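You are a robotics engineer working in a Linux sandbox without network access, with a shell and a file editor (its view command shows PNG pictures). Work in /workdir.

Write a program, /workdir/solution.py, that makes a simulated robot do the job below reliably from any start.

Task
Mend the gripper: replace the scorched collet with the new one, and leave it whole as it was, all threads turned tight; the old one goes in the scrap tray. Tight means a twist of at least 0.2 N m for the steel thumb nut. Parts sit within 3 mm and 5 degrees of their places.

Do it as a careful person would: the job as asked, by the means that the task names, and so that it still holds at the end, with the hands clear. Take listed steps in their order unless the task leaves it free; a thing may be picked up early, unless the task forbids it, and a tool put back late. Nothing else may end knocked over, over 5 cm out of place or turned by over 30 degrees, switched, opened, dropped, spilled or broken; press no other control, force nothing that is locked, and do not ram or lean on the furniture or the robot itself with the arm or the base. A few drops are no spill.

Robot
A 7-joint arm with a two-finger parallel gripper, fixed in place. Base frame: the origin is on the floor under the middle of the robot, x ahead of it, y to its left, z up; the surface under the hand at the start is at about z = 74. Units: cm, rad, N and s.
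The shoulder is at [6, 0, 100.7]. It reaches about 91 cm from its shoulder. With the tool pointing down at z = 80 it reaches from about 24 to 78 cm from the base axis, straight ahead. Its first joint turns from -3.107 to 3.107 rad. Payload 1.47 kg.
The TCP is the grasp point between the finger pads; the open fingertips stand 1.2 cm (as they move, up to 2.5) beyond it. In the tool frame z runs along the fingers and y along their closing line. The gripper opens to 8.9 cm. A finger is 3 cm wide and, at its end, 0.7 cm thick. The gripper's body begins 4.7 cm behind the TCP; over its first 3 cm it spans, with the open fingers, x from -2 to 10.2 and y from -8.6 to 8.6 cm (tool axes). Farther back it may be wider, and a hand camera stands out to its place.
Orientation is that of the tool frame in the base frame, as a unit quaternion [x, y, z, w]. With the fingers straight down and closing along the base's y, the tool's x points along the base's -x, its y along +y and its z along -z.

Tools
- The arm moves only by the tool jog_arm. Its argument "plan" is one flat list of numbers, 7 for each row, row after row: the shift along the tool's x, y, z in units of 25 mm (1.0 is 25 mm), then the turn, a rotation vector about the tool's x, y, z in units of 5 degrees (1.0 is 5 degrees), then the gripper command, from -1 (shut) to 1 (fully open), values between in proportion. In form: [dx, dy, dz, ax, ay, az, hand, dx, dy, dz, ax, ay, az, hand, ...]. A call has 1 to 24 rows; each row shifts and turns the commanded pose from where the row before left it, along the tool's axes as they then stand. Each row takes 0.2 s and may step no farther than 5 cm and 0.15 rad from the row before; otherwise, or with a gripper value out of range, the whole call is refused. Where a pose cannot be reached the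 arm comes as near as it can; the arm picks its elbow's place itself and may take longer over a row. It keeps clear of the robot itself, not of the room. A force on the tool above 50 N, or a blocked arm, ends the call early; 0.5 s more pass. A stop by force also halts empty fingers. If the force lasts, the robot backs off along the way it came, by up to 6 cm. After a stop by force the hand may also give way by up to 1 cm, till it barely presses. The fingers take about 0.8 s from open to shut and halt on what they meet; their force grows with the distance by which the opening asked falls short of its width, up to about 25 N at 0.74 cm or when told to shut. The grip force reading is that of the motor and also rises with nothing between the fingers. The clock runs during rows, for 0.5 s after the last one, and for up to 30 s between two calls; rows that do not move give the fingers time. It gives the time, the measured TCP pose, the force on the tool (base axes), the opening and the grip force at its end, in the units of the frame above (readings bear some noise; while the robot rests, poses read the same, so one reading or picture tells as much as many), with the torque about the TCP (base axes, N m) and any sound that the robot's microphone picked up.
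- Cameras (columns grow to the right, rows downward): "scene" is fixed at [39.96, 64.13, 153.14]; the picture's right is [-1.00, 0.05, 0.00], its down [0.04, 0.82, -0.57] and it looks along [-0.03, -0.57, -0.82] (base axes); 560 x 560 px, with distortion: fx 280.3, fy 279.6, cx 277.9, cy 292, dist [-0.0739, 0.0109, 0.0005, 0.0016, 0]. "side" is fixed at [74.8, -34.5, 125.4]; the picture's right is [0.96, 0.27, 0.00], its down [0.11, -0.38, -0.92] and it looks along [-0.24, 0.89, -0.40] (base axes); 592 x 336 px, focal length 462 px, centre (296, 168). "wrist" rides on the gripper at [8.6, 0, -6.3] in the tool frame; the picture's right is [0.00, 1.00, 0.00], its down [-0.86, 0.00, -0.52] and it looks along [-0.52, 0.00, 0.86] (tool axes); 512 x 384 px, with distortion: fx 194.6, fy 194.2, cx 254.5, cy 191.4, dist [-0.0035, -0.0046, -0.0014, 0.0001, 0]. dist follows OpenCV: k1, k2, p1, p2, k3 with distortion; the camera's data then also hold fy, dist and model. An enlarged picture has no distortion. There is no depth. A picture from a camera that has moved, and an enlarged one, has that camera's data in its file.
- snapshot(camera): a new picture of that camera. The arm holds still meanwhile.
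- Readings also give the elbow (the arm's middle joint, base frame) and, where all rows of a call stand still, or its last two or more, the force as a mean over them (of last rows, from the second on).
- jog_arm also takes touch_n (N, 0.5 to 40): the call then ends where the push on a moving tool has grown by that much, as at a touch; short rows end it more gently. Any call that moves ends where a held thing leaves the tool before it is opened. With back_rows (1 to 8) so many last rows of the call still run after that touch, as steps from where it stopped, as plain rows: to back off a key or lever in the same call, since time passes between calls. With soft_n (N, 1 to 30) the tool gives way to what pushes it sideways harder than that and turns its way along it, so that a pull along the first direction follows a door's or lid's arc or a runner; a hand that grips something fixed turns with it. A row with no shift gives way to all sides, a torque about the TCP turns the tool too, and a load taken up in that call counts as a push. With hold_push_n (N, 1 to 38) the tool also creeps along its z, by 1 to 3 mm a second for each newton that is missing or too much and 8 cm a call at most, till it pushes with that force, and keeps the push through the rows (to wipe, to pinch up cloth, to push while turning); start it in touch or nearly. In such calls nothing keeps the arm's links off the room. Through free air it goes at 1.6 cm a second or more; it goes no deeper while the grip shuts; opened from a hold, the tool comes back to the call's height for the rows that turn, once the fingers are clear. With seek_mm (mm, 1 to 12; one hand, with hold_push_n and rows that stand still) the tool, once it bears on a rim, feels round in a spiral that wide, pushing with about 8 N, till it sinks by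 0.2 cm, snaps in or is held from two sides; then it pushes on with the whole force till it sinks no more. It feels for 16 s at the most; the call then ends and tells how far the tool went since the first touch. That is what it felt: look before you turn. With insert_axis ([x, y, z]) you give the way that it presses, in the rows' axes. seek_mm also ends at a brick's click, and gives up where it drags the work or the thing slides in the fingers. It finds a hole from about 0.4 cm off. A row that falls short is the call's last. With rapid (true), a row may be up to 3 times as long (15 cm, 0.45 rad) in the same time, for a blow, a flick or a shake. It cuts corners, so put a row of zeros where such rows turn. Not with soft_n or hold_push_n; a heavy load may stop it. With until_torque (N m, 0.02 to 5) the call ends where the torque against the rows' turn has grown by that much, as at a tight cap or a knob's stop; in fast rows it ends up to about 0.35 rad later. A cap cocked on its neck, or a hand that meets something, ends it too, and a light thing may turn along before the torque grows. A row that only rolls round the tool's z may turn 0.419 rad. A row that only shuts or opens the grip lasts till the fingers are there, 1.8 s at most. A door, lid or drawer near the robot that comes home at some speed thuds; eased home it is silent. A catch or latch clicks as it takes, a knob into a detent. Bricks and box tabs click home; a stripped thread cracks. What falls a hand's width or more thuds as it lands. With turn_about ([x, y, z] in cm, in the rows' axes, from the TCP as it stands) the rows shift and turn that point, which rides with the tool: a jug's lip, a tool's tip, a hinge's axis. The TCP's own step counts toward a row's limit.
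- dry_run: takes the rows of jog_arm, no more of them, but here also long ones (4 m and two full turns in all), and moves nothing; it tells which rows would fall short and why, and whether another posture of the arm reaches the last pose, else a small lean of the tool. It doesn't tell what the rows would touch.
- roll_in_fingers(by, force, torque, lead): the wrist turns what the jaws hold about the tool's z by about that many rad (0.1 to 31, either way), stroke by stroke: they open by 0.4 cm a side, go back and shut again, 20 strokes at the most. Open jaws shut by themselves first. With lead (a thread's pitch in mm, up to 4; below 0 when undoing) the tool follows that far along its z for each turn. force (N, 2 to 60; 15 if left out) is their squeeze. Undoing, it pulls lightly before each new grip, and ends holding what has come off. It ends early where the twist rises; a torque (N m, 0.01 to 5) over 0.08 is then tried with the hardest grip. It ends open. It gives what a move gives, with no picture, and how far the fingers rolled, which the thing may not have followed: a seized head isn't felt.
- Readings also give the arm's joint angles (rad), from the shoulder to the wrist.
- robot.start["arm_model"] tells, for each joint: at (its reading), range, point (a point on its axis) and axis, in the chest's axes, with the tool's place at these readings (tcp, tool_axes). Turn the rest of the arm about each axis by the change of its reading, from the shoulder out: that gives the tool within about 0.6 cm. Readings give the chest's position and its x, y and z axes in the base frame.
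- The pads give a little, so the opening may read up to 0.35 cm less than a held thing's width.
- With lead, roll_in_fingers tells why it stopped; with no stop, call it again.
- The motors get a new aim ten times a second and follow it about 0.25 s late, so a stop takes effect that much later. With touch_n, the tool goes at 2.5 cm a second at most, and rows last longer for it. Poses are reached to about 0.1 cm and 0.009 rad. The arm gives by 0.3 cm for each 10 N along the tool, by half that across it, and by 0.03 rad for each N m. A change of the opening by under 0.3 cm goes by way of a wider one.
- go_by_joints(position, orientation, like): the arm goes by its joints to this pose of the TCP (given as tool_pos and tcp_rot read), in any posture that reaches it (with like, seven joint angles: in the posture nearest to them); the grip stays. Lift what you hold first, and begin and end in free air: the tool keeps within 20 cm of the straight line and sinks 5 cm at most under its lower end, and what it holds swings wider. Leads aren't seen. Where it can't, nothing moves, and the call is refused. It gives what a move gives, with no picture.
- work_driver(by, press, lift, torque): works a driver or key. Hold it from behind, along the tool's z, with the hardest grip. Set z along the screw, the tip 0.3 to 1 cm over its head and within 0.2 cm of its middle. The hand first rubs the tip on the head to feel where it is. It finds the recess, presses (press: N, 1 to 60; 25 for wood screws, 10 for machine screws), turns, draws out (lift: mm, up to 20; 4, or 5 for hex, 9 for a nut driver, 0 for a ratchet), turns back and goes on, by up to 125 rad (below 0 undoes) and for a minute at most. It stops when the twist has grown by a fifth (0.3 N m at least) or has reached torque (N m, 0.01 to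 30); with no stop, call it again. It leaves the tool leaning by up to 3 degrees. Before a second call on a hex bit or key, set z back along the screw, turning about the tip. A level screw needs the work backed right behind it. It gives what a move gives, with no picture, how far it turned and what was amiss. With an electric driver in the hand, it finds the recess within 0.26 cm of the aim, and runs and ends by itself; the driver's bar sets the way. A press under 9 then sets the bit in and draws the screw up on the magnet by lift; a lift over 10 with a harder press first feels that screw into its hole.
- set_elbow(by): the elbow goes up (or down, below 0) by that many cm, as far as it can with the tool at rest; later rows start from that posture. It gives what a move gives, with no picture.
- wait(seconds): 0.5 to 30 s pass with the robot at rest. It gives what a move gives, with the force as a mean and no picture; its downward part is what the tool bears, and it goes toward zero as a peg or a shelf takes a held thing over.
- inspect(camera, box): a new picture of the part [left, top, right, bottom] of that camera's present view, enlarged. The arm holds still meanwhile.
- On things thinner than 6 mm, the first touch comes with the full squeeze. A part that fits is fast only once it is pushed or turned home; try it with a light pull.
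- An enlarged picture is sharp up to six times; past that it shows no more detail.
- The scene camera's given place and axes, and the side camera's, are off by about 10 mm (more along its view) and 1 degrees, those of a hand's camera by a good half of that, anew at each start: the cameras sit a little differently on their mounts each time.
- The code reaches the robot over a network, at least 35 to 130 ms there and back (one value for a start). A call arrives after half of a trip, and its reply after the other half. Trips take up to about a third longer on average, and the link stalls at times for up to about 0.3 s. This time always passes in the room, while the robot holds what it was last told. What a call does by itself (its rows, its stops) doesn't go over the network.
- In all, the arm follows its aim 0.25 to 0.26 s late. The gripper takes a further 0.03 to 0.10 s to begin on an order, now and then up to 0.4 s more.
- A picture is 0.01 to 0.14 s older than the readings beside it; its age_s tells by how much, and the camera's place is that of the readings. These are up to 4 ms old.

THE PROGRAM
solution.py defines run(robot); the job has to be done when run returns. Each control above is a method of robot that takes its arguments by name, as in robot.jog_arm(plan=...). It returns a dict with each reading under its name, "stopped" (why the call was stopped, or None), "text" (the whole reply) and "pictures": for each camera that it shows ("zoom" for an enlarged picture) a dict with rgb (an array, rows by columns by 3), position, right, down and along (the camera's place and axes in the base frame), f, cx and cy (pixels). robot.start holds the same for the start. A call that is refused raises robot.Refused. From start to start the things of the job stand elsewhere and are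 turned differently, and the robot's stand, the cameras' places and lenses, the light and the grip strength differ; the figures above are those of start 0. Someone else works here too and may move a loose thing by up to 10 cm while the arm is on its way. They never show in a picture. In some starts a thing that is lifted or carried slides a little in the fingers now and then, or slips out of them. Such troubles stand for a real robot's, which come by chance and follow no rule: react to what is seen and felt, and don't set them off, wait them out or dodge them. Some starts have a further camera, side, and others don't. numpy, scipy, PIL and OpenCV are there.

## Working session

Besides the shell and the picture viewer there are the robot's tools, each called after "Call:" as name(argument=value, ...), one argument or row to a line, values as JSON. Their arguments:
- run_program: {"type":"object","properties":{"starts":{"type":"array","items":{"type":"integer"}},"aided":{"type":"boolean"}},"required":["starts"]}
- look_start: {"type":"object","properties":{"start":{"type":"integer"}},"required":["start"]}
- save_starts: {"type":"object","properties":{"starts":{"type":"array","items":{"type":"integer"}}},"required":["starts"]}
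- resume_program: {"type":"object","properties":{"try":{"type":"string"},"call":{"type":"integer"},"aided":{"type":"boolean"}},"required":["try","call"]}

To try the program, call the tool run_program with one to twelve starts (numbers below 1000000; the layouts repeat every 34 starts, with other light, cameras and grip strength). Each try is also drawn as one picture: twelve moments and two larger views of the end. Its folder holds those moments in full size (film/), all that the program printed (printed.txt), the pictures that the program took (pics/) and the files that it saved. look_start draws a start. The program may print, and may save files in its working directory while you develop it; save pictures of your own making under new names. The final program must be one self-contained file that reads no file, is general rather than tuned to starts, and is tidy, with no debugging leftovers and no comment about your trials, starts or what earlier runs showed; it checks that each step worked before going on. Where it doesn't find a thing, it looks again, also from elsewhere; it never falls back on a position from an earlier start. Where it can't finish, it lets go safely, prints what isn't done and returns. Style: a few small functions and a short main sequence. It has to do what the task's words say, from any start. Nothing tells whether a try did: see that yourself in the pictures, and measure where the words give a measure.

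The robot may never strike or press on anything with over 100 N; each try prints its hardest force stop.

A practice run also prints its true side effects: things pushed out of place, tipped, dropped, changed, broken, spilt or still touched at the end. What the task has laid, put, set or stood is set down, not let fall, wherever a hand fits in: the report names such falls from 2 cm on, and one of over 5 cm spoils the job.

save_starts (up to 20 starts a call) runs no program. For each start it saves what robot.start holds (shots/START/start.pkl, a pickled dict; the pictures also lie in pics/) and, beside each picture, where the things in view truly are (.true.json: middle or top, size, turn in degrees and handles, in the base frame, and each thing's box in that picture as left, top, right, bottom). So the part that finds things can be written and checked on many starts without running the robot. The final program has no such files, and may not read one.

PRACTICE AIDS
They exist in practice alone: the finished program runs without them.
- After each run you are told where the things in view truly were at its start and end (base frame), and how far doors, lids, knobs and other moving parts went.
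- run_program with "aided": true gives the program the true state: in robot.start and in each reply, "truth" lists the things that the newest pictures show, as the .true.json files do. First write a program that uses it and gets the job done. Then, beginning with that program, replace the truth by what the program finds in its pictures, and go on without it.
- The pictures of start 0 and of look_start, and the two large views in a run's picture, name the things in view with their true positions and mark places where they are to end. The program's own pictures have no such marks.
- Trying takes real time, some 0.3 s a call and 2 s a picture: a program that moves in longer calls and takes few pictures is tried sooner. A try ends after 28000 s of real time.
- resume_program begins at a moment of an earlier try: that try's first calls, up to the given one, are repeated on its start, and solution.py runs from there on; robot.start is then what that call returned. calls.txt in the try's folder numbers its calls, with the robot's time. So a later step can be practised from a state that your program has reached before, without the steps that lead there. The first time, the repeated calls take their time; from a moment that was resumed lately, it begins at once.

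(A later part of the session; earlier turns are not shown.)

```bash
cd /workdir; grep -v '^     \.' runs/017_start2/log.txt | grep -v '^     fit' | tail -60 | cut -c1-220; tail -75 runs/017_start2/log.txt | cut -c1-240
```

```text
   candidates stripper plate [31.18 29.67 74.8 ][134.9   0.    0. ] 0.5 0.1 -> ['0.82 [31.04 29.81 74.8 ]', '-1.00 [32.03 29.67 74.8 ]', '-1.00 [32.03 29.67 74.8 ]'] (0.2s)
  recognise stripper plate [31.18 29.67 74.8 ][134.9   0.    0. ] 0.5 0.4 -> [31.14 29.65 74.78][134.9   0.    0. ] ERR [-0.06 -0.05 -0.02] yaw -45.0 tilt 0 (0.2s)
   feel 81.14597462567639 0.4 -> True z 81.18 (0.0s)
 SEAT 768.7
  HAUL 768.7 [63.99 28.64 83.82][135.   0.   0.]
   shot 35 [0, 0, 512, 384]
  measure stripper plate [63.8  28.59 87.61][135.   -0.1  -0.1] -> moved [ 0.    0.02 -0.  ][ 0.1 -0.  -0. ] ERR [-0.02 -0.02 -0.09] yaw -45.0 tilt 1 (1.4s)
   settle [64.03 28.63 87.92][134.9   0.    0. ] -> off [-0.03  0.01 -0.01] (0.0s)
   feel 85.11697757059814 -> True z 85.48 (0.0s)
 RELEASE 788.4 [63.99 28.64 83.82][135.   0.   0.]
CARRY 791.2 thumb nut seat
 FIND 791.2 thumb nut
   shot 36 [189, 113, 323, 213]
   candidates thumb nut INVERTED [46.77 13.89 75.47][19.2  0.   0. ] 2.0 0.1 -> ['0.48 [46.77 13.89 75.47]', '0.08 [48.1  16.15 75.47]', '0.06 [47.55 12.57 75.47]'] (0.0s)
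  recognise thumb nut INVERTED [46.77 13.89 75.47][19.2  0.   0. ] -> None truth [([46.8, 13.9, 74.7], -161.0, 0), ([51.7, 5.6, 74.7], 174.0, 0)] (0.0s)
   candidates thumb nut [46.77 13.89 75.47][19.2  0.   0. ] 2.0 0.1 -> ['0.95 [46.68 13.85 75.47]', '0.11 [47.43 12.31 75.47]', '0.05 [48.02 14.85 75.47]'] (0.0s)
  recognise thumb nut [46.77 13.89 75.47][19.2  0.   0. ] -> [46.75 13.89 75.47][19.2  0.   0. ] ERR [-0.05 -0.01  0.04] yaw -161.0 tilt 0 (0.0s)
 TAKE 796.0 thumb nut
  roomiest  thumb nut -> [46.75 13.89 76.75][18.8  0.  -0. ] polar [ 0.33 43.05 76.75  0.    0.   -0.  ] reach 29.4 (0.1s)
   settle [46.75 13.89 78.8 ][18.8  0.  -0. ] 0.08 -> off [-0.   -0.08  0.07] (0.0s)
   feel 76.74618604109293 0.3 -> True z 76.67 (0.0s)
   shot 37 [177, 210, 319, 317]
   candidates thumb nut [46.75 13.89 75.47][19.2  0.   0. ] 0.5 0.1 -> ['0.81 [46.75 13.89 75.47]', '-1.00 [46.45 13.25 75.47]', '-1.00 [46.45 13.25 75.47]'] (0.0s)
  recognise thumb nut [46.75 13.89 75.47][19.2  0.   0. ] 0.5 0.4 -> [46.69 13.87 75.47][19.2  0.   0. ] ERR [-0.11 -0.03  0.04] yaw -161.0 tilt 0 (0.0s)
   feel 81.28555721996996 0.4 -> True z 81.08 (0.0s)
 SEAT 809.3
  HAUL 809.3 [57.77 34.86 85.87][171.5   0.    0. ]
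   shot 38 [177, 211, 319, 317]
  measure thumb nut [57.76 34.66 88.28][171.2   0.3  -0.1] -> moved [-0.01  0.01  0.  ][-0. -0. -0.] ERR [ 0.07 -0.04 -0.05] yaw -8.0 tilt 1 (0.5s)
   settle [57.71 34.88 88.08][171.5   0.    0. ] -> off [0.03 0.01 0.03] (0.0s)
   feel 86.67943729121242 -> False z 87.03 (0.0s)
 screw thumb nut 0.22 0.33 -> 41.11 (0.2s)
 RELEASE 922.7 [57.77 34.86 85.27][-103.6    0.     0. ]
CARRY 925.1 thumb nut seat
 FIND 925.1 thumb nut
   shot 39 [188, 113, 319, 211]
   candidates thumb nut INVERTED [51.88  5.61 75.47][6.6 0.  0. ] 2.0 0.1 -> ['0.48 [51.69  5.49 75.47]', '0.07 [52.51  4.48 75.47]', '0.05 [49.86  7.39 75.47]'] (0.0s)
  recognise thumb nut INVERTED [51.88  5.61 75.47][6.6 0.  0. ] -> None truth [([57.8, 34.9, 84.5], -8.0, 0), ([51.7, 5.6, 74.7], 174.0, 0)] (0.0s)
   candidates thumb nut [51.88  5.61 75.47][6.6 0.  0. ] 2.0 0.1 -> ['0.95 [51.69  5.49 75.47]', '0.10 [52.43  6.98 75.47]', '0.08 [52.26  4.05 75.47]'] (0.0s)
  recognise thumb nut [51.88  5.61 75.47][6.6 0.  0. ] -> [51.72  5.52 75.47][6.6 0.  0. ] ERR [ 0.02 -0.08  0.04] yaw 174.0 tilt 0 (0.0s)
 TAKE 929.3 thumb nut
  roomiest  thumb nut -> [51.72  5.52 76.75][ 6.9  0.  -0. ] polar [ 0.12 46.05 76.75  0.    0.   -0.  ] reach 26.4 (0.2s)
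   settle [51.72  5.52 78.8 ][ 6.9  0.  -0. ] 0.08 -> off [0.04 0.01 0.04] (0.0s)
   feel 76.74718468528621 0.3 -> True z 76.48 (0.0s)
   shot 40 [179, 212, 323, 321]
   candidates thumb nut [51.72  5.52 75.47][6.6 0.  0. ] 0.5 0.1 -> ['0.76 [51.61  5.6  75.47]', '-1.00 [51.28  4.96 75.47]', '-1.00 [51.28  4.96 75.47]'] (0.0s)
  recognise thumb nut [51.72  5.52 75.47][6.6 0.  0. ] 0.5 0.4 -> [51.63  5.59 75.47][6.6 0.  0. ] ERR [-0.07 -0.01  0.04] yaw 174.0 tilt 0 (0.0s)
   feel 81.11985269741746 0.4 -> True z 81.24 (0.0s)
 SEAT 944.1
  HAUL 944.1 [70.21 22.42 85.87][156.8   0.    0. ]
   shot 41 [177, 213, 320, 321]
  measure thumb nut [70.26 22.35 88.38][156.9   0.    0. ] -> moved [ 0. -0.  0.][0. 0. 0.] ERR [ 0.06 -0.04 -0.05] yaw -37.0 tilt 0 (0.4s)
   settle [70.13 22.45 87.92][156.8  -0.   -0. ] -> off [-0.03  0.1   0.04] (0.0s)
   feel 86.51730111265906 -> True z 86.88 (0.0s)
 SCREW RAISED Trouble("a thumb nut doesn't get tight")
 SEAT RAISED Trouble("a thumb nut doesn't get tight")
CARRY RAISED Trouble("a thumb nut doesn't get tight")
PUT_TOGETHER RAISED Trouble("a thumb nut doesn't get tight")
WITHDRAW 1107.4
   feel 90.0 -> False z 86.55 (0.0s)
     . 956.7 [70.05 22.44 87.88][156.5  -0.1   0.1] F [1.1, 0.1, -1.0] Tz 0.02 w 2.6 27.8 q3 0.824 q7 -2.112 ez 113.47 
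     . 957.7 [70.02 22.55 87.85][156.9  -0.1   0.1] F [-0.1, 0.7, -0.4] Tz -0.02 w 2.6 28.3 q3 0.824 q7 -2.119 ez 113.47 
     . 958.7 [70.19 22.54 88.05][156.5   0.3  -0.2] F [-0.5, 0.4, 0.1] Tz 0.03 w 2.6 27.7 q3 0.824 q7 -2.11 ez 113.98 
     . 959.7 [70.15 22.34 87.85][156.9  -0.1   0.1] F [0.1, -0.2, -0.7] Tz -0.01 w 2.6 28.1 q3 0.822 q7 -2.124 ez 113.25 
     . 960.7 [70.24 22.37 87.89][156.9  -0.1   0.1] F [0.2, 0.3, -0.6] Tz -0.01 w 2.6 27.9 q3 0.82 q7 -2.126 ez 113.65 
     . 961.7 [70.1  22.55 87.96][156.6  -0.2  -0.2] F [-0.1, -0.3, -0.8] Tz 0.0 w 2.6 27.9 q3 0.824 q7 -2.115 ez 113.5 
   settle [70.13 22.45 87.92][156.8  -0.   -0. ] -> off [-0.03  0.1   0.04] (0.0s)
     . 964.1 [70.2  22.4  86.88][156.5  -0.1  -0.1] F [-1.3, -2.9, 3.3] Tz 0.04 w 2.6 28.0 q3 0.815 q7 -2.112 ez 113.12 
   feel 86.51730111265906 -> True z 86.88 (0.0s)
     . 965.7 [70.2  22.39 86.88][156.5  -0.1  -0.1] F [-0.9, 0.7, -0.8] Tz -0.02 w 4.09 0.1 q3 0.817 q7 -2.114 ez 113.12 
     . 966.7 [70.08 22.62 86.69][156.9  -0.   -0.1] F [0.2, 0.6, -0.1] Tz 0.01 w 4.09 0.0 q3 0.815 q7 -2.114 ez 113.48 
     . 968.1 [70.06 22.49 86.72][157.   -0.1   0.1] F [-3.5, -2.4, 1.8] Tz -0.01 w 2.61 27.5 q3 0.815 q7 -2.117 ez 113.48 
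     . 971.9 [70.14 22.26 86.67][-118.8   -0.2    0. ] F [-2.7, -3.7, -7.3] Tz 0.01 w 2.61 27.9 q3 0.033 q7 2.421 ez 116.12 
     . 973.5 [70.14 22.26 86.67][-119.1   -0.2    0. ] F [1.0, 0.9, -0.2] Tz -0.01 w 4.13 0.0 q3 0.031 q7 2.426 ez 116.12 
     . 976.9 [70.45 22.69 87.34][157.4   0.1  -0.5] F [0.2, -0.9, -0.7] Tz 0.03 w 4.13 0.1 q3 0.773 q7 -2.147 ez 113.81 
     . 978.3 [70.47 22.32 87.41][157.2   0.2  -0.2] F [-3.6, -4.9, 2.1] Tz 0.02 w 2.58 28.0 q3 0.768 q7 -2.145 ez 113.49 
     . 982.1 [70.33 22.65 87.32][-118.1    0.4    0.4] F [4.0, -1.2, 1.5] Tz 0.03 w 2.58 27.6 q3 -0.002 q7 2.398 ez 116.05 
     . 983.8 [70.34 22.64 87.32][-118.1    0.5    0.3] F [-0.6, -0.9, 0.0] Tz -0.04 w 4.1 0.1 q3 -0.002 q7 2.398 ez 116.05 
     . 987.2 [69.95 22.65 86.77][156.9  -0.4  -0.2] F [-0.4, 0.2, 0.3] Tz 0.01 w 4.1 0.1 q3 0.749 q7 -2.138 ez 113.9 
     . 988.6 [69.94 22.53 86.79][156.7  -0.4   0.1] F [-1.2, -2.6, 0.1] Tz -0.06 w 2.65 27.4 q3 0.745 q7 -2.136 ez 113.9 
     . 993.2 [70.1  22.16 86.68][-118.2   -0.3    0.1] F [-4.9, -2.8, -0.1] Tz 0.06 w 2.61 28.4 q3 -0.033 q7 2.384 ez 115.99 
     . 994.8 [70.1  22.16 86.69][-118.4   -0.2   -0.1] F [0.9, -1.0, 0.8] Tz -0.02 w 4.1 0.1 q3 -0.033 q7 2.389 ez 116.03 
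     . 998.1 [70.29 22.68 87.1 ][157.2   0.3  -0.1] F [-0.1, 0.4, -0.5] Tz 0.0 w 4.1 0.0 q3 0.733 q7 -2.145 ez 113.77 
     . 999.3 [70.26 22.42 87.1 ][157.2   0.4   0.2] F [-2.9, -3.3, 1.4] Tz 0.02 w 2.64 27.9 q3 0.731 q7 -2.147 ez 113.7 
     . 1003.1 [70.22 22.4  87.02][-118.2    0.3   -0.1] F [-1.9, -4.0, 2.8] Tz 0.03 w 2.59 27.8 q3 -0.033 q7 2.386 ez 115.91 
     . 1004.9 [70.22 22.4  87.02][-118.2    0.2   -0.1] F [0.6, -0.6, 0.0] Tz 0.01 w 4.12 0.0 q3 -0.035 q7 2.386 ez 115.91 
     . 1008.1 [70.25 22.7  86.79][156.8  -0.1  -0.3] F [0.8, 0.4, 0.4] Tz -0.03 w 4.12 0.0 q3 0.726 q7 -2.143 ez 113.57 
     . 1009.5 [70.24 22.41 86.77][156.6  -0.    0. ] F [-3.2, -4.7, 1.2] Tz -0.01 w 2.64 27.9 q3 0.724 q7 -2.143 ez 113.89 
     . 1013.4 [70.22 22.43 86.69][-118.2    0.     0. ] F [0.1, -3.8, -0.1] Tz -0.03 w 2.64 27.5 q3 -0.04 q7 2.382 ez 115.97 
     . 1014.8 [70.16 22.72 86.79][-118.2    0.     0. ] F [0.3, 0.4, -0.4] Tz -0.03 w 4.12 0.0 q3 -0.04 q7 2.388 ez 115.74 
     . 1018.4 [70.31 22.45 86.75][157.   -0.1  -0.3] F [-0.3, -0.6, 0.2] Tz 0.0 w 4.12 0.1 q3 0.728 q7 -2.152 ez 113.84 
     . 1019.8 [70.28 22.38 86.74][157.   -0.2  -0.2] F [-1.0, -1.7, 1.1] Tz 0.03 w 2.68 27.8 q3 0.726 q7 -2.15 ez 113.84 
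     . 1023.6 [70.24 22.48 86.67][-118.9   -0.1    0.1] F [5.3, -0.1, 0.2] Tz 0.0 w 2.65 27.7 q3 -0.051 q7 2.395 ez 115.91 
     . 1025.4 [70.25 22.48 86.67][-119.1   -0.1    0.1] F [-0.3, 0.9, -0.3] Tz 0.05 w 4.03 0.1 q3 -0.051 q7 2.398 ez 115.77 
     . 1028.8 [70.14 22.34 86.77][157.4   0.2  -0. ] F [-1.0, -0.8, 0.2] Tz 0.0 w 4.03 0.0 q3 0.719 q7 -2.155 ez 114.07 
     . 1030.2 [70.14 22.46 86.86][157.5   0.2  -0.2] F [1.0, 2.4, 0.0] Tz 0.01 w 2.68 28.0 q3 0.719 q7 -2.157 ez 114.34 
     . 1034.0 [70.2  22.35 86.78][-118.6    0.1   -0.1] F [-2.6, 1.8, 4.1] Tz 0.01 w 2.68 27.6 q3 -0.065 q7 2.379 ez 116.02 
     . 1035.8 [70.19 22.35 86.78][-118.8    0.1   -0.1] F [0.0, 0.7, 0.0] Tz 0.02 w 4.09 0.1 q3 -0.066 q7 2.384 ez 116.13 
     . 1039.4 [70.42 22.46 86.32][157.3  -0.    0.4] F [-0.2, 0.2, 0.6] Tz 0.0 w 4.09 0.1 q3 0.707 q7 -2.161 ez 113.56 
     . 1040.8 [70.24 22.39 86.34][157.3  -0.    0.4] F [-2.7, -1.7, 2.3] Tz -0.01 w 2.7 27.6 q3 0.707 q7 -2.157 ez 113.47 
     . 1045.0 [70.2  22.39 86.31][-118.4    0.3   -0.2] F [1.5, -1.5, -4.3] Tz 0.1 w 2.7 27.8 q3 -0.099 q7 2.361 ez 115.77 
     . 1046.7 [70.2  22.39 86.32][-118.4    0.3   -0.2] F [-0.1, 1.0, 0.2] Tz 0.0 w 4.1 0.0 q3 -0.099 q7 2.361 ez 115.74 
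     . 1050.1 [70.21 22.45 86.8 ][156.9   0.4   0.2] F [0.5, -0.1, -0.6] Tz 0.01 w 4.1 0.1 q3 0.686 q7 -2.155 ez 114.34 
     . 1051.5 [70.2  22.44 86.75][156.9   0.2   0.1] F [-1.7, -1.7, 0.8] Tz 0.01 w 2.68 27.9 q3 0.684 q7 -2.155 ez 114.2 
     . 1055.5 [70.22 22.44 86.53][-117.9    0.1   -0.1] F [-3.1, -1.0, 1.9] Tz 0.23 w 2.63 27.6 q3 -0.115 q7 2.351 ez 115.57 
     . 1056.7 [70.34 22.47 86.52][-118.5    0.1   -0.1] F [-0.4, 0.2, 0.2] Tz 0.01 w 4.15 0.1 q3 -0.115 q7 2.36 ez 115.46 
     . 1060.0 [70.14 22.37 86.65][157.    0.2   0.1] F [0.7, 0.6, 1.2] Tz -0.02 w 4.15 0.0 q3 0.672 q7 -2.164 ez 114.49 
     . 1061.5 [70.18 22.42 86.62][157.    0.3  -0.1] F [2.9, 2.8, 0.0] Tz 0.02 w 2.58 27.6 q3 0.672 q7 -2.161 ez 114.49 
     . 1065.2 [70.23 22.43 86.59][-118.4    0.1   -0.1] F [0.2, -1.4, -0.2] Tz 0.07 w 2.58 27.6 q3 -0.14 q7 2.351 ez 115.77 
     . 1066.5 [70.15 22.43 86.62][-118.4   -0.2   -0.3] F [-0.6, 0.1, -0.2] Tz -0.02 w 4.14 0.1 q3 -0.138 q7 2.351 ez 115.77 
     . 1069.8 [70.34 22.38 86.43][157.    0.1   0.1] F [0.2, -0.1, 0.6] Tz 0.04 w 4.15 0.1 q3 0.7 q7 -2.154 ez 113.56 
     . 1071.3 [70.29 22.41 86.45][156.8   0.2   0.2] F [0.3, -1.3, 0.5] Tz -0.01 w 2.67 28.2 q3 0.698 q7 -2.152 ez 113.83 
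     . 1075.5 [70.19 22.37 86.58][-118.4    0.1   -0.1] F [0.8, -1.2, 0.2] Tz -0.01 w 2.6 27.9 q3 -0.113 q7 2.358 ez 115.69 
     . 1076.8 [70.17 22.42 86.6 ][-118.4    0.1   -0.1] F [0.0, 0.5, -0.9] Tz 0.01 w 4.03 0.0 q3 -0.113 q7 2.36 ez 115.69 
     . 1080.2 [70.16 22.44 86.73][157.   -0.   -0.2] F [-0.3, 0.2, 0.3] Tz -0.03 w 4.03 0.1 q3 0.684 q7 -2.164 ez 114.04 
     . 1081.6 [70.17 22.42 86.73][157.2  -0.   -0.2] F [-0.3, -0.2, 0.3] Tz -0.05 w 2.67 27.8 q3 0.682 q7 -2.164 ez 114.03 
     . 1086.1 [70.25 22.44 86.41][-118.2   -0.    -0.2] F [0.9, 2.5, 0.7] Tz -0.05 w 2.65 28.2 q3 -0.098 q7 2.365 ez 115.96 
     . 1088.1 [70.28 22.38 86.42][-118.5   -0.1   -0.1] F [0.1, -0.7, 0.3] Tz 0.0 w 4.04 0.0 q3 -0.099 q7 2.367 ez 115.68 
     . 1091.5 [70.17 22.45 86.6 ][156.9  -0.   -0.2] F [0.0, 0.2, -0.6] Tz -0.01 w 4.04 0.1 q3 0.689 q7 -2.155 ez 114.31 
     . 1092.9 [70.19 22.42 86.61][156.9  -0.   -0.2] F [0.0, 0.0, 0.8] Tz 0.01 w 2.66 27.8 q3 0.688 q7 -2.157 ez 114.3 
     . 1097.5 [70.14 22.29 86.62][-118.7   -0.1   -0.1] F [-0.8, -0.1, 0.7] Tz -0.01 w 2.66 27.9 q3 -0.131 q7 2.358 ez 115.97 
     . 1098.7 [70.14 22.4  86.63][-118.7   -0.1   -0.1] F [-0.8, 0.1, -0.4] Tz 0.02 w 4.08 0.0 q3 -0.129 q7 2.36 ez 115.89 
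     . 1102.2 [70.28 22.47 86.47][157.3  -0.1   0.1] F [-0.8, 0.0, 0.0] Tz -0.03 w 4.08 0.2 q3 0.702 q7 -2.161 ez 113.8 
     . 1103.6 [70.25 22.42 86.46][157.2  -0.1   0.2] F [-1.0, -1.6, 0.5] Tz 0.01 w 2.68 27.9 q3 0.7 q7 -2.159 ez 113.8 
     . 1107.4 [70.3  22.51 86.55][-118.2    0.5    0.1] F [0.3, 0.6, 0.7] Tz 0.05 w 2.68 27.6 q3 -0.11 q7 2.356 ez 115.93 
 SCREW RAISED Trouble("a thumb nut doesn't get tight")
 SEAT RAISED Trouble("a thumb nut doesn't get tight")
CARRY RAISED Trouble("a thumb nut doesn't get tight")
PUT_TOGETHER RAISED Trouble("a thumb nut doesn't get tight")
WITHDRAW 1107.4
     . 1108.7 [70.3  22.51 86.55][-118.2    0.5    0.1] F [-1.0, -0.2, -1.2] Tz -0.01 w 2.68 27.9 q3 -0.112 q7 2.358 ez 115.93 {'stopped': "stopped in row 3: the force on the tool changed by as much as was asked; the commanded pose now lies
   feel 90.0 -> False z 86.55 (0.0s)
     . 1110.1 [70.3  22.51 86.55][-118.2    0.4    0.1] F [-0.6, -1.3, -0.6] Tz 0.01 w 4.08 0.1 q3 -0.112 q7 2.358 ez 115.93 
     . 1111.5 [70.1  22.49 94.09][-118.2    0.4    0.2] F [-0.7, 0.7, -0.7] Tz -0.01 w 4.08 0.0 q3 -0.117 q7 2.363 ez 116.74 
     . 1116.5 [ 48.82  15.1  104.06][18.9  0.1 -0.1] F [0.3, -0.2, 0.3] Tz -0.03 w 4.08 0.0 q3 0.105 q7 0.003 ez 130.19 
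```

View /workdir/runs/017_start9/film.png

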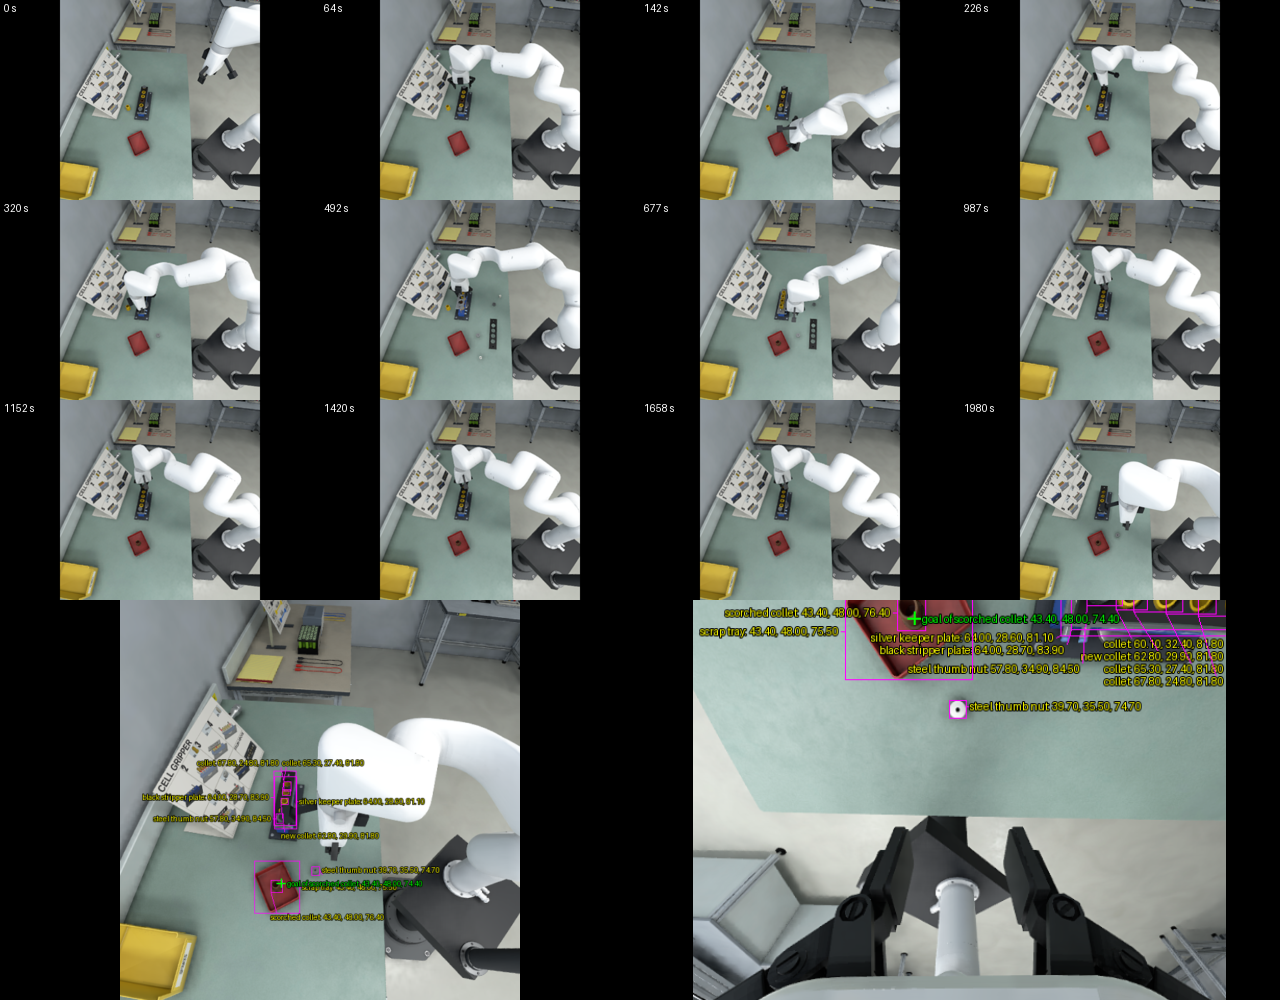

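```bash
cd /workdir && grep -v '^     \.' runs/017_start9/log.txt | grep -v '^     fit' | grep -v 'candidates\|shot\|reserve\|tint' | awk '/TAKE_APART/{p=1} p' | head -230 | cut -c1-200
```

```text
TAKE_APART 142.3
CARRY 142.3 thumb nut park
 TAKE 142.3 thumb nut
  roomiest  thumb nut -> [70.23 22.42 86.58][-118.3   -0.    -0. ] polar [ 0.34 68.03 86.58 -2.4  -0.   -0.  ] reach 3.6 (0.0s)
   settle [70.23 22.42 88.63][-118.3   -0.    -0. ] 0.08 -> off [-0.01 -0.01  0.  ] (0.0s)
   feel 86.57671702685967 0.3 -> True z 86.60 (0.0s)
 UNSCREW 156.1 thumb nut
   feel 89.74270342936917 0.4 -> True z 89.78 (0.0s)
  roomiest  thumb nut -> [39.56 35.3  76.84][46.4  0.   0. ] polar [ 0.81 48.71 76.84  0.    0.    0.  ] reach 23.8 (0.0s)
 SET_DOWN 244.6 [39.61 35.35 75.5 ][46.4  0.   0. ]
  HAUL 244.6 [39.61 35.35 75.5 ][46.4  0.   0. ]
   feel 77.6400955621367 0.5 -> True z 77.60 (0.0s)
   feel 75.3400955621367 0.12 -> False z 76.81 (0.0s)
 RELEASE 259.2 [39.51 35.36 75.5 ][46.4  0.   0. ]
CARRY 262.4 thumb nut park
 TAKE 262.4 thumb nut
  roomiest  thumb nut -> [57.78 34.86 86.58][-103.6    0.    -0. ] polar [ 0.59 62.42 86.58 -2.4   0.   -0.  ] reach 9.1 (0.0s)
   settle [57.78 34.86 88.63][-103.6    0.    -0. ] 0.08 -> off [ 0.01 -0.05  0.  ] (0.0s)
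   feel 86.57671702685967 0.3 -> True z 86.49 (0.0s)
 UNSCREW 274.0 thumb nut
   feel 89.60371865786706 0.4 -> True z 89.57 (0.0s)
  roomiest  thumb nut -> [49.88 10.96 76.7 ][14.  0.  0.] polar [ 0.24 45.23 76.7   0.    0.    0.  ] reach 27.3 (0.0s)
 SET_DOWN 360.7 [49.87 10.95 75.5 ][14.  0.  0.]
  HAUL 360.7 [49.87 10.95 75.5 ][14.  0.  0.]
   feel 77.49996592609767 0.5 -> True z 77.53 (0.0s)
   feel 75.19996592609768 0.12 -> False z 76.90 (0.0s)
 RELEASE 376.1 [49.78 10.93 75.5 ][14.  0.  0.]
CARRY 379.2 stripper plate park
 TAKE 379.2 stripper plate
  roomiest  stripper plate -> [64.   28.64 85.43][-45.   0.  -0.] polar [ 0.46 64.69 85.43 -1.24  0.   -0.  ] reach 7.0 (0.0s)
   settle [64.   28.64 86.83][-45.   0.  -0.] 0.08 -> off [ 0.01 -0.05  0.03] (0.0s)
   feel 85.434644823143 0.3 -> True z 85.39 (0.0s)
   feel 89.35122599980531 0.4 -> True z 89.34 (0.0s)
  roomiest  stripper plate -> [34.33 26.48 76.41][-45.  -0.  -0.] polar [ 0.75 38.78 76.41 -1.54 -0.   -0.  ] reach 33.7 (0.0s)
 SET_DOWN 393.4 [34.31 26.51 74.85][-45.  -0.  -0.]
  HAUL 393.4 [34.31 26.51 74.85][-45.  -0.  -0.]
   feel 77.21010300129691 0.5 -> True z 77.02 (0.0s)
   feel 74.91010300129692 0.12 -> False z 76.41 (0.0s)
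 RELEASE 406.2 [34.25 26.52 74.85][-45.   0.   0.]
CARRY 409.3 spacer park
 TAKE 409.3 spacer
  roomiest  spacer -> [70.23 22.42 83.85][-45.   0.  -0.] polar [ 0.34 68.03 83.85 -1.12  0.   -0.  ] reach 4.0 (0.0s)
   settle [70.23 22.42 86.45][-45.   0.  -0.] 0.08 -> off [0.03 0.   0.03] (0.0s)
   feel 83.8452507355217 0.3 -> True z 83.89 (0.0s)
   feel 89.82156937629117 0.4 -> True z 89.71 (0.0s)
  roomiest  spacer -> [51.96  2.47 76.92][3.1 0.  0. ] polar [ 0.05 46.02 76.92  0.    0.    0.  ] reach 26.5 (0.0s)
 SET_DOWN 426.8 [51.99  2.47 76.05][3.1 0.  0. ]
  HAUL 426.8 [51.99  2.47 76.05][3.1 0.  0. ]
   feel 77.72012326532162 0.5 -> True z 77.80 (0.0s)
   feel 75.42012326532162 0.12 -> False z 76.92 (0.0s)
 RELEASE 439.8 [52.07  2.37 76.05][3.1 0.  0. ]
CARRY 443.0 spacer park
 TAKE 443.0 spacer
  roomiest  spacer -> [57.78 34.86 83.85][135.   0.  -0.] polar [ 0.59 62.42 83.85  1.76  0.   -0.  ] reach 9.5 (0.0s)
   settle [57.78 34.86 86.45][135.   0.  -0.] 0.08 -> off [-0.02 -0.07  0.09] (0.0s)
   feel 83.8452507355217 0.3 -> True z 83.92 (0.0s)
   feel 89.82 0.4 -> True z 89.63 (0.0s)
  roomiest  spacer -> [28.   42.88 76.92][62.8  0.  -0. ] polar [ 1.1  48.19 76.92  0.    0.   -0.  ] reach 24.3 (0.0s)
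 SET_DOWN 459.6 [27.94 42.77 76.05][62.8  0.   0. ]
  HAUL 459.6 [27.94 42.77 76.05][62.8  0.   0. ]
   feel 77.72 0.5 -> True z 77.68 (0.0s)
   feel 75.42 0.12 -> False z 76.91 (0.0s)
 RELEASE 473.6 [28.02 42.94 76.05][62.8  0.   0. ]
CARRY 476.9 keeper plate park
 TAKE 476.9 keeper plate
  roomiest  keeper plate -> [64.   28.64 82.63][-45.   0.  -0.] polar [ 0.46 64.69 82.63 -1.24  0.   -0.  ] reach 7.4 (0.0s)
   settle [64.   28.64 84.03][-45.   0.  -0.] 0.08 -> off [-0.01 -0.06  0.06] (0.0s)
   feel 82.634644823143 0.3 -> True z 82.49 (0.0s)
   feel 89.22684197439663 0.4 -> True z 89.34 (0.0s)
  roomiest  keeper plate -> [67.58 -6.04 76.31][-45.  -0.  -0.] polar [-0.1  61.87 76.31 -0.69 -0.   -0.  ] reach 10.6 (0.0s)
 SET_DOWN 492.0 [67.55 -6.01 74.85][-45.  -0.  -0.]
  HAUL 492.0 [67.55 -6.01 74.85][-45.  -0.  -0.]
   feel 77.11002763556579 0.5 -> True z 77.02 (0.0s)
   feel 74.81002763556579 0.12 -> False z 76.32 (0.0s)
 RELEASE 505.9 [67.7  -5.99 74.85][-45.   0.   0.]
CHANGE_COLLET 509.0
CARRY 509.0 scorched collet scrap
 TAKE 509.0 scorched collet
  roomiest  scorched collet -> [62.73 29.91 83.63][-45.   0.  -0.] polar [ 0.49 64.13 83.63 -1.27  0.   -0.  ] reach 7.9 (0.0s)
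   settle [62.73 29.91 88.23][-45.   0.  -0.] 0.08 -> off [0.01 0.   0.08] (0.0s)
   feel 83.63068404072149 0.3 -> True z 83.68 (0.0s)
   feel 89.5 0.4 -> True z 89.46 (0.0s)
 SCRAP 524.5
  HAUL 524.5 [43.35 47.96 78.42][52.1  0.   0. ]
  recognise scrap tray [43.35 47.96 77.02][-12.4   0.   -0. ] 0.5 0.4 -> [43.46 48.2  76.99][-12.   0.  -0.] ERR [ 0.06  0.2  -0.01] yaw -12.0 tilt 0 (0.1s)
 SET_DOWN 531.8 [43.35 47.96 78.42][52.1  0.   0. ]
  HAUL 531.8 [43.35 47.96 78.42][52.1  0.   0. ]
   feel 79.07478979647863 0.5 -> True z 79.09 (0.0s)
   feel 76.77478979647863 0.12 -> False z 78.29 (0.0s)
 RELEASE 540.6 [43.42 48.05 78.42][52.1  0.   0. ]
CARRY 543.7 new collet seat
 FIND 543.7 new collet
  recognise new collet [68.95 39.14 78.05][-45.  -0.  -0.] -> [68.95 39.15 78.04][-45.  -0.  -0.] ERR [ 0.05 -0.05  0.04] yaw -57.0 tilt 0 (0.0s)
 TAKE 546.3 new collet
  roomiest  new collet -> [68.97 39.27 78.16][ 77.7 -17.2  -0. ] polar [ 0.56 74.21 78.16  0.8  -0.3  -0.  ] reach 3.0 (0.2s)
   settle [68.97 39.27 82.76][ 77.7 -17.2  -0. ] 0.08 -> off [-0.05  0.04 -0.  ] (0.0s)
   feel 78.16147100083138 0.3 -> True z 78.25 (0.0s)
  recognise new collet [68.95 39.15 78.04][-45.  -0.  -0.] 0.5 0.4 -> [68.91 39.16 78.03][-45.  -0.  -0.] ERR [ 0.01 -0.04  0.03] yaw -57.0 tilt 0 (0.0s)
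   feel 82.86328983115853 0.4 -> True z 82.93 (0.0s)
  roomiest  new collet -> [58.63  8.88 78.26][  9.6 -17.2   0. ] polar [ 0.17 53.37 78.26  0.   -0.3   0.  ] reach 26.1 (0.0s)
 SET_DOWN 561.6 [58.35  8.84 78.05][9.6 0.  0. ]
  HAUL 561.6 [58.35  8.84 78.05][9.6 0.  0. ]
   feel 79.06245775578115 0.5 -> True z 79.08 (0.0s)
   feel 76.76245775578116 0.12 -> False z 78.28 (0.0s)
 RELEASE 576.2 [58.45  8.81 78.05][9.6 0.  0. ]
 FIND 579.3 new collet
  recognise new collet [58.45  8.81 78.05][9.6 0.  0. ] -> [58.47  8.82 78.04][9.6 0.  0. ] ERR [-0.03  0.02  0.04] yaw -126.0 tilt 0 (0.0s)
 TAKE 581.1 new collet
  roomiest  new collet -> [58.47  8.82 77.83][ 9.5  0.  -0. ] polar [ 0.17 53.21 77.83  0.    0.   -0.  ] reach 19.3 (0.1s)
   settle [58.47  8.82 82.43][ 9.5  0.  -0. ] 0.08 -> off [ 0.01 -0.05  0.01] (0.0s)
   feel 77.8287394458543 0.3 -> True z 77.78 (0.0s)
  recognise new collet [58.47  8.82 78.04][9.6 0.  0. ] 0.5 0.4 -> [58.45  8.8  78.03][9.6 0.  0. ] ERR [-0.05  0.    0.03] yaw -126.0 tilt 0 (0.0s)
   feel 82.43554515066351 0.4 -> True z 82.50 (0.0s)
 SEAT 595.0
  HAUL 595.0 [62.73 29.91 83.85][-45.  -0.  -0.]
  measure new collet [62.66 30.32 89.67][-44.9   0.1  -0.1] -> moved [-0.02  0.    0.  ][ 0.  0. -0.] ERR [-0.06  0.03 -0.03] yaw -180.0 tilt 1 (0.4s)
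   settle [62.65 29.98 85.43][-45.  -0.   0.] -> off [ 0.02 -0.01  0.03] (0.0s)
   feel 83.22847620577753 -> False z 83.62 (0.0s)
 RELEASE 611.1 [62.73 29.91 83.85][-45.  -0.  -0.]
PUT_TOGETHER 613.6
CARRY 613.6 keeper plate seat
 FIND 613.6 keeper plate
  recognise keeper plate [67.7  -5.99 74.85][-45.   0.   0.] -> [67.7  -6.01 74.84][-45.2   0.    0. ] ERR [ 0.   -0.01  0.04] yaw -45.0 tilt 0 (0.3s)
 TAKE 617.2 keeper plate
  roomiest  keeper plate -> [67.7  -6.01 76.43][-45.2   0.   -0. ] polar [-0.1  61.99 76.43 -0.69  0.   -0.  ] reach 10.5 (0.0s)
   settle [67.7  -6.01 77.83][-45.2   0.   -0. ] 0.08 -> off [ 0.07 -0.    0.1 ] (0.0s)
   feel 76.43199788250202 0.3 -> True z 76.32 (0.0s)
  recognise keeper plate [67.7  -6.01 74.84][-45.2   0.    0. ] 0.5 0.4 -> [67.68 -5.98 74.84][-45.2   0.    0. ] ERR [-0.02  0.02  0.04] yaw -45.0 tilt 0 (0.2s)
   feel 80.95535304750527 0.4 -> True z 80.89 (0.0s)
 SEAT 630.2
  HAUL 630.2 [64.   28.64 81.05][-45.  -0.  -0.]
  measure keeper plate [63.93 28.65 87.66][-45.   -0.1  -0.2] -> moved [-0.01  0.01 -0.  ][ 0. -0.  0.] ERR [-0.07  0.06  0.06] yaw -45.0 tilt 0 (1.6s)
   settle [64.15 28.48 87.74][-45.   0.  -0.] -> off [ 0.01 -0.    0.02] (0.0s)
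   feel 82.14169758983046 -> True z 82.57 (0.0s)
 RELEASE 652.2 [64.   28.64 81.05][-45.  -0.  -0.]
CARRY 655.1 spacer seat
 FIND 655.1 spacer
  recognise spacer [28.02 42.94 76.05][62.8  0.   0. ] -> [27.95 42.93 76.05][62.8  0.   0. ] ERR [-0.05  0.03  0.05] yaw -117.0 tilt 0 (0.0s)
 TAKE 659.7 spacer
  roomiest  spacer -> [27.95 42.93 76.84][62.9  0.  -0. ] polar [ 1.1  48.21 76.84  0.    0.   -0.  ] reach 24.3 (0.2s)
   settle [27.95 42.93 79.44][62.9  0.  -0. ] 0.08 -> off [ 0.01 -0.05  0.03] (0.0s)
   feel 76.84442608388841 0.3 -> True z 76.90 (0.0s)
  recognise spacer [27.95 42.93 76.05][62.8  0.   0. ] 0.5 0.4 -> [28.02 42.91 76.04][62.8  0.   0. ] ERR [0.02 0.01 0.04] yaw -117.0 tilt 0 (0.0s)
   feel 81.50526218075082 0.4 -> True z 81.45 (0.0s)
 SEAT 672.9
  HAUL 672.9 [57.78 34.86 83.05][135.   0.   0.]
  measure spacer [57.74 34.93 89.07][135.   -0.   -0.1] -> moved [-0.  0.  0.][-0.  0.  0.] ERR [ 0.04 -0.07  0.07] yaw -45.0 tilt 0 (0.4s)
   settle [57.88 34.76 88.3 ][135.  -0.  -0.] -> off [ 0.01 -0.01  0.02] (0.0s)
   feel 83.50346890602563 -> True z 83.91 (0.0s)
 RELEASE 692.4 [57.78 34.86 83.05][135.   0.   0.]
CARRY 695.6 spacer seat
 FIND 695.6 spacer
  recognise spacer [52.07  2.37 76.05][3.1 0.  0. ] -> [51.92  2.4  76.05][3.1 0.  0. ] ERR [-0.08  0.    0.05] yaw 3.0 tilt 0 (0.0s)
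 TAKE 700.8 spacer
  roomiest  spacer -> [51.92  2.4  76.84][ 3.  0. -0.] polar [ 0.05 45.99 76.84  0.    0.   -0.  ] reach 26.5 (0.2s)
   settle [51.92  2.4  79.44][ 3.  0. -0.] 0.08 -> off [-0.03 -0.03  0.08] (0.0s)
   feel 76.84480327165609 0.3 -> True z 76.84 (0.0s)
  recognise spacer [51.92  2.4  76.05][3.1 0.  0. ] 0.5 0.4 -> [52.05  2.39 76.04][3.1 0.  0. ] ERR [ 0.05 -0.01  0.04] yaw 3.0 tilt 0 (0.0s)
   feel 81.44507191231737 0.4 -> True z 81.40 (0.0s)
 SEAT 714.4
  HAUL 714.4 [70.23 22.42 83.05][-45.  -0.  -0.]
  measure spacer [70.21 22.34 88.84][-45.    0.2   0.2] -> moved [ 0.  0. -0.][ 0. -0.  0.] ERR [0.01 0.04 0.04] yaw -45.0 tilt 0 (0.3s)
   settle [70.13 22.51 88.24][-45.   0.  -0.] -> off [-0.01  0.02 -0.05] (0.0s)
   feel 83.44360649543502 -> False z 86.33 (0.0s)
   feel 89.7488468457034 0.4 -> True z 89.76 (0.0s)
  measure spacer [70.25 22.25 88.96][-45.    0.3   0. ] -> moved [-0.  0.  0.][ 0. -0.  0.] ERR [-0.05  0.05  0.06] yaw -45.0 tilt 0 (0.4s)
   settle [70.13 22.51 88.24][-45.   0.  -0.] -> off [-0.02  0.1   0.01] (0.0s)
   feel 83.443581156684 -> True z 83.76 (0.0s)
 RELEASE 744.7 [70.23 22.42 83.05][-45.  -0.  -0.]
CARRY 747.7 stripper plate seat
 FIND 747.7 stripper plate
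  recognise stripper plate [34.25 26.52 74.85][-45.   0.   0.] -> [34.24 26.53 74.83][-44.8   0.    0. ] ERR [0.04 0.03 0.03] yaw -45.0 tilt 0 (0.3s)
 TAKE 751.6 stripper plate
  roomiest  stripper plate -> [34.24 26.53 76.42][-44.8   0.   -0. ] polar [ 0.75 38.74 76.42 -1.54  0.   -0.  ] reach 33.8 (0.0s)
   settle [34.24 26.53 77.82][-44.8   0.   -0. ] 0.08 -> off [ 0.    0.05 -0.01] (0.0s)
   feel 76.41694353960082 0.3 -> True z 76.32 (0.0s)
  recognise stripper plate [34.24 26.53 74.83][-44.8   0.    0. ] 0.5 0.4 -> [34.22 26.54 74.78][-44.9   0.    0. ] ERR [ 0.02  0.04 -0.02] yaw -45.0 tilt 0 (0.2s)
   feel 81.08420378461562 0.4 -> True z 81.04 (0.0s)
 SEAT 768.1
  HAUL 768.1 [64.   28.64 83.85][-45.  -0.  -0.]
  measure stripper plate [64.16 28.79 87.83][-45.   -0.2   0.1] -> moved [0.06 0.01 0.  ][0.1 0.  0. ] ERR [ 0.    0.05 -0.07] yaw -45.0 tilt 0 (1.3s)
   settle [64.01 28.63 87.81][-45.  -0.  -0.] -> off [ 0.02  0.01 -0.01] (0.0s)
   feel 85.01355672569419 -> True z 85.34 (0.0s)
 RELEASE 782.9 [64.   28.64 83.85][-45.  -0.  -0.]
CARRY 785.6 thumb nut seat
 FIND 785.6 thumb nut
  recognise thumb nut INVERTED [49.78 10.93 75.5 ][14.  0.  0.] -> None truth [([49.8, 10.9, 74.7], -169.0, 0), ([39.4, 35.3, 74.7], -142.0, 0)] (0.0s)
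  recognise thumb nut [49.78 10.93 75.5 ][14.  0.  0.] -> [49.82 10.89 75.5 ][14.  0.  0.] ERR [ 0.02 -0.01  0.07] yaw -169.0 tilt 0 (0.0s)
 TAKE 788.9 thumb nut
  roomiest  thumb nut -> [49.82 10.89 76.78][14.  0. -0.] polar [ 0.24 45.15 76.78  0.    0.   -0.  ] reach 27.3 (0.2s)
   settle [49.82 10.89 78.83][14.  0. -0.] 0.08 -> off [-0.02 -0.02 -0.03] (0.0s)
   feel 76.7777500101851 0.3 -> True z 76.88 (0.0s)
  recognise thumb nut [49.82 10.89 75.5 ][14.  0.  0.] 0.5 0.4 -> [49.76 10.94 75.49][14.  0.  0.] ERR [-0.04  0.04  0.07] yaw -169.0 tilt 0 (0.0s)
   feel 81.50725964414023 0.4 -> True z 81.48 (0.0s)
 SEAT 801.5
  HAUL 801.5 [57.78 34.86 85.9 ][171.5   0.    0. ]
  measure thumb nut [57.84 34.8  88.24][171.9   0.3  -0.1] -> moved [-0.01 -0.01  0.  ][ 0. -0.  0.] ERR [0.06 0.01 0.01] yaw -11.0 tilt 1 (0.4s)
   settle [57.63 34.87 88.3 ][171.5   0.   -0. ] -> off [-0.02 -0.    0.01] (0.0s)
   feel 86.90117578710152 -> False z 87.29 (0.0s)
 screw thumb nut 0.22 0.33 -> 42.98 (0.3s)
 RELEASE 914.7 [57.78 34.86 85.3 ][-103.6    0.     0. ]
CARRY 916.8 thumb nut seat
 FIND 916.8 thumb nut
  recognise thumb nut INVERTED [39.51 35.36 75.5 ][46.4  0.   0. ] -> None truth [([57.8, 34.9, 84.5], 79.0, 0), ([39.4, 35.3, 74.7], -142.0, 0)] (0.0s)
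  recognise thumb nut [39.51 35.36 75.5 ][46.4  0.   0. ] -> [39.47 35.25 75.5 ][46.4  0.   0. ] ERR [ 0.07 -0.05  0.07] yaw -142.0 tilt 0 (0.0s)
 TAKE 920.0 thumb nut
  roomiest  thumb nut -> [39.47 35.25 76.78][46.5  0.  -0. ] polar [ 0.81 48.61 76.78  0.    0.   -0.  ] reach 23.9 (0.2s)
   settle [39.47 35.25 78.83][46.5  0.  -0. ] 0.08 -> off [-0.01 -0.02  0.05] (0.0s)
   feel 76.77967303082389 0.3 -> True z 76.79 (0.0s)
  recognise thumb nut [39.47 35.25 75.5 ][46.4  0.   0. ] 0.5 0.4 -> [39.37 35.24 75.51][46.4  0.   0. ] ERR [-0.03 -0.06  0.08] yaw -142.0 tilt 0 (0.0s)
   feel 81.39669115536145 0.4 -> True z 81.41 (0.0s)
 SEAT 932.7
  HAUL 932.7 [70.23 22.42 85.9 ][156.7   0.    0. ]
  HAUL RAISED Missed('the fingers are empty')
 SEAT RAISED Missed('the fingers are empty')
RECOVER 937.4 thumb nut
   feel 90.0 0.5 -> True z 90.01 (0.0s)
 FIND 942.8 thumb nut
  recognise thumb nut INVERTED [63.08 15.37 75.5 ][46.4  0.   0. ] -> None truth [([57.8, 34.9, 84.5], 79.0, 0), ([62.0, 17.1, 74.7], -45.0, 0)] (0.0s)
  recognise thumb nut [63.08 15.37 75.5 ][46.4  0.   0. ] -> [61.99 17.05 75.5 ][46.4  0.   0. ] ERR [-0.01 -0.05  0.07] yaw -45.0 tilt 0 (0.0s)
 TAKE 949.0 thumb nut
  roomiest  thumb nut -> [61.99 17.05 76.78][-97.7   0.   -0. ] polar [ 0.3  58.53 76.78 -2.    0.   -0.  ] reach 14.0 (0.2s)
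   settle [61.99 17.05 78.83][-97.7   0.   -0. ] 0.08 -> off [ 0.05 -0.    0.  ] (0.0s)
   feel 76.77903010364979 0.3 -> True z 76.78 (0.0s)
  recognise thumb nut [61.99 17.05 75.5 ][46.4  0.   0. ] 0.5 0.4 -> [61.98 17.13 75.5 ][46.4  0.   0. ] ERR [-0.02  0.03  0.08] yaw -45.0 tilt 0 (0.0s)
   feel 81.40597556542052 0.4 -> True z 81.34 (0.0s)
 SEAT 965.9
  HAUL 965.9 [70.23 22.42 85.9 ][156.7   0.    0. ]
  measure thumb nut [70.29 22.41 88.54][156.7   0.2  -0.4] -> moved [ 0.02  0.   -0.  ][ 0.  0. -0.] ERR [ 0.08 -0.08  0.02] yaw -152.0 tilt 1 (0.4s)
   settle [70.16 22.45 88.19][156.7  -0.    0. ] -> off [0.01 0.02 0.03] (0.0s)
```

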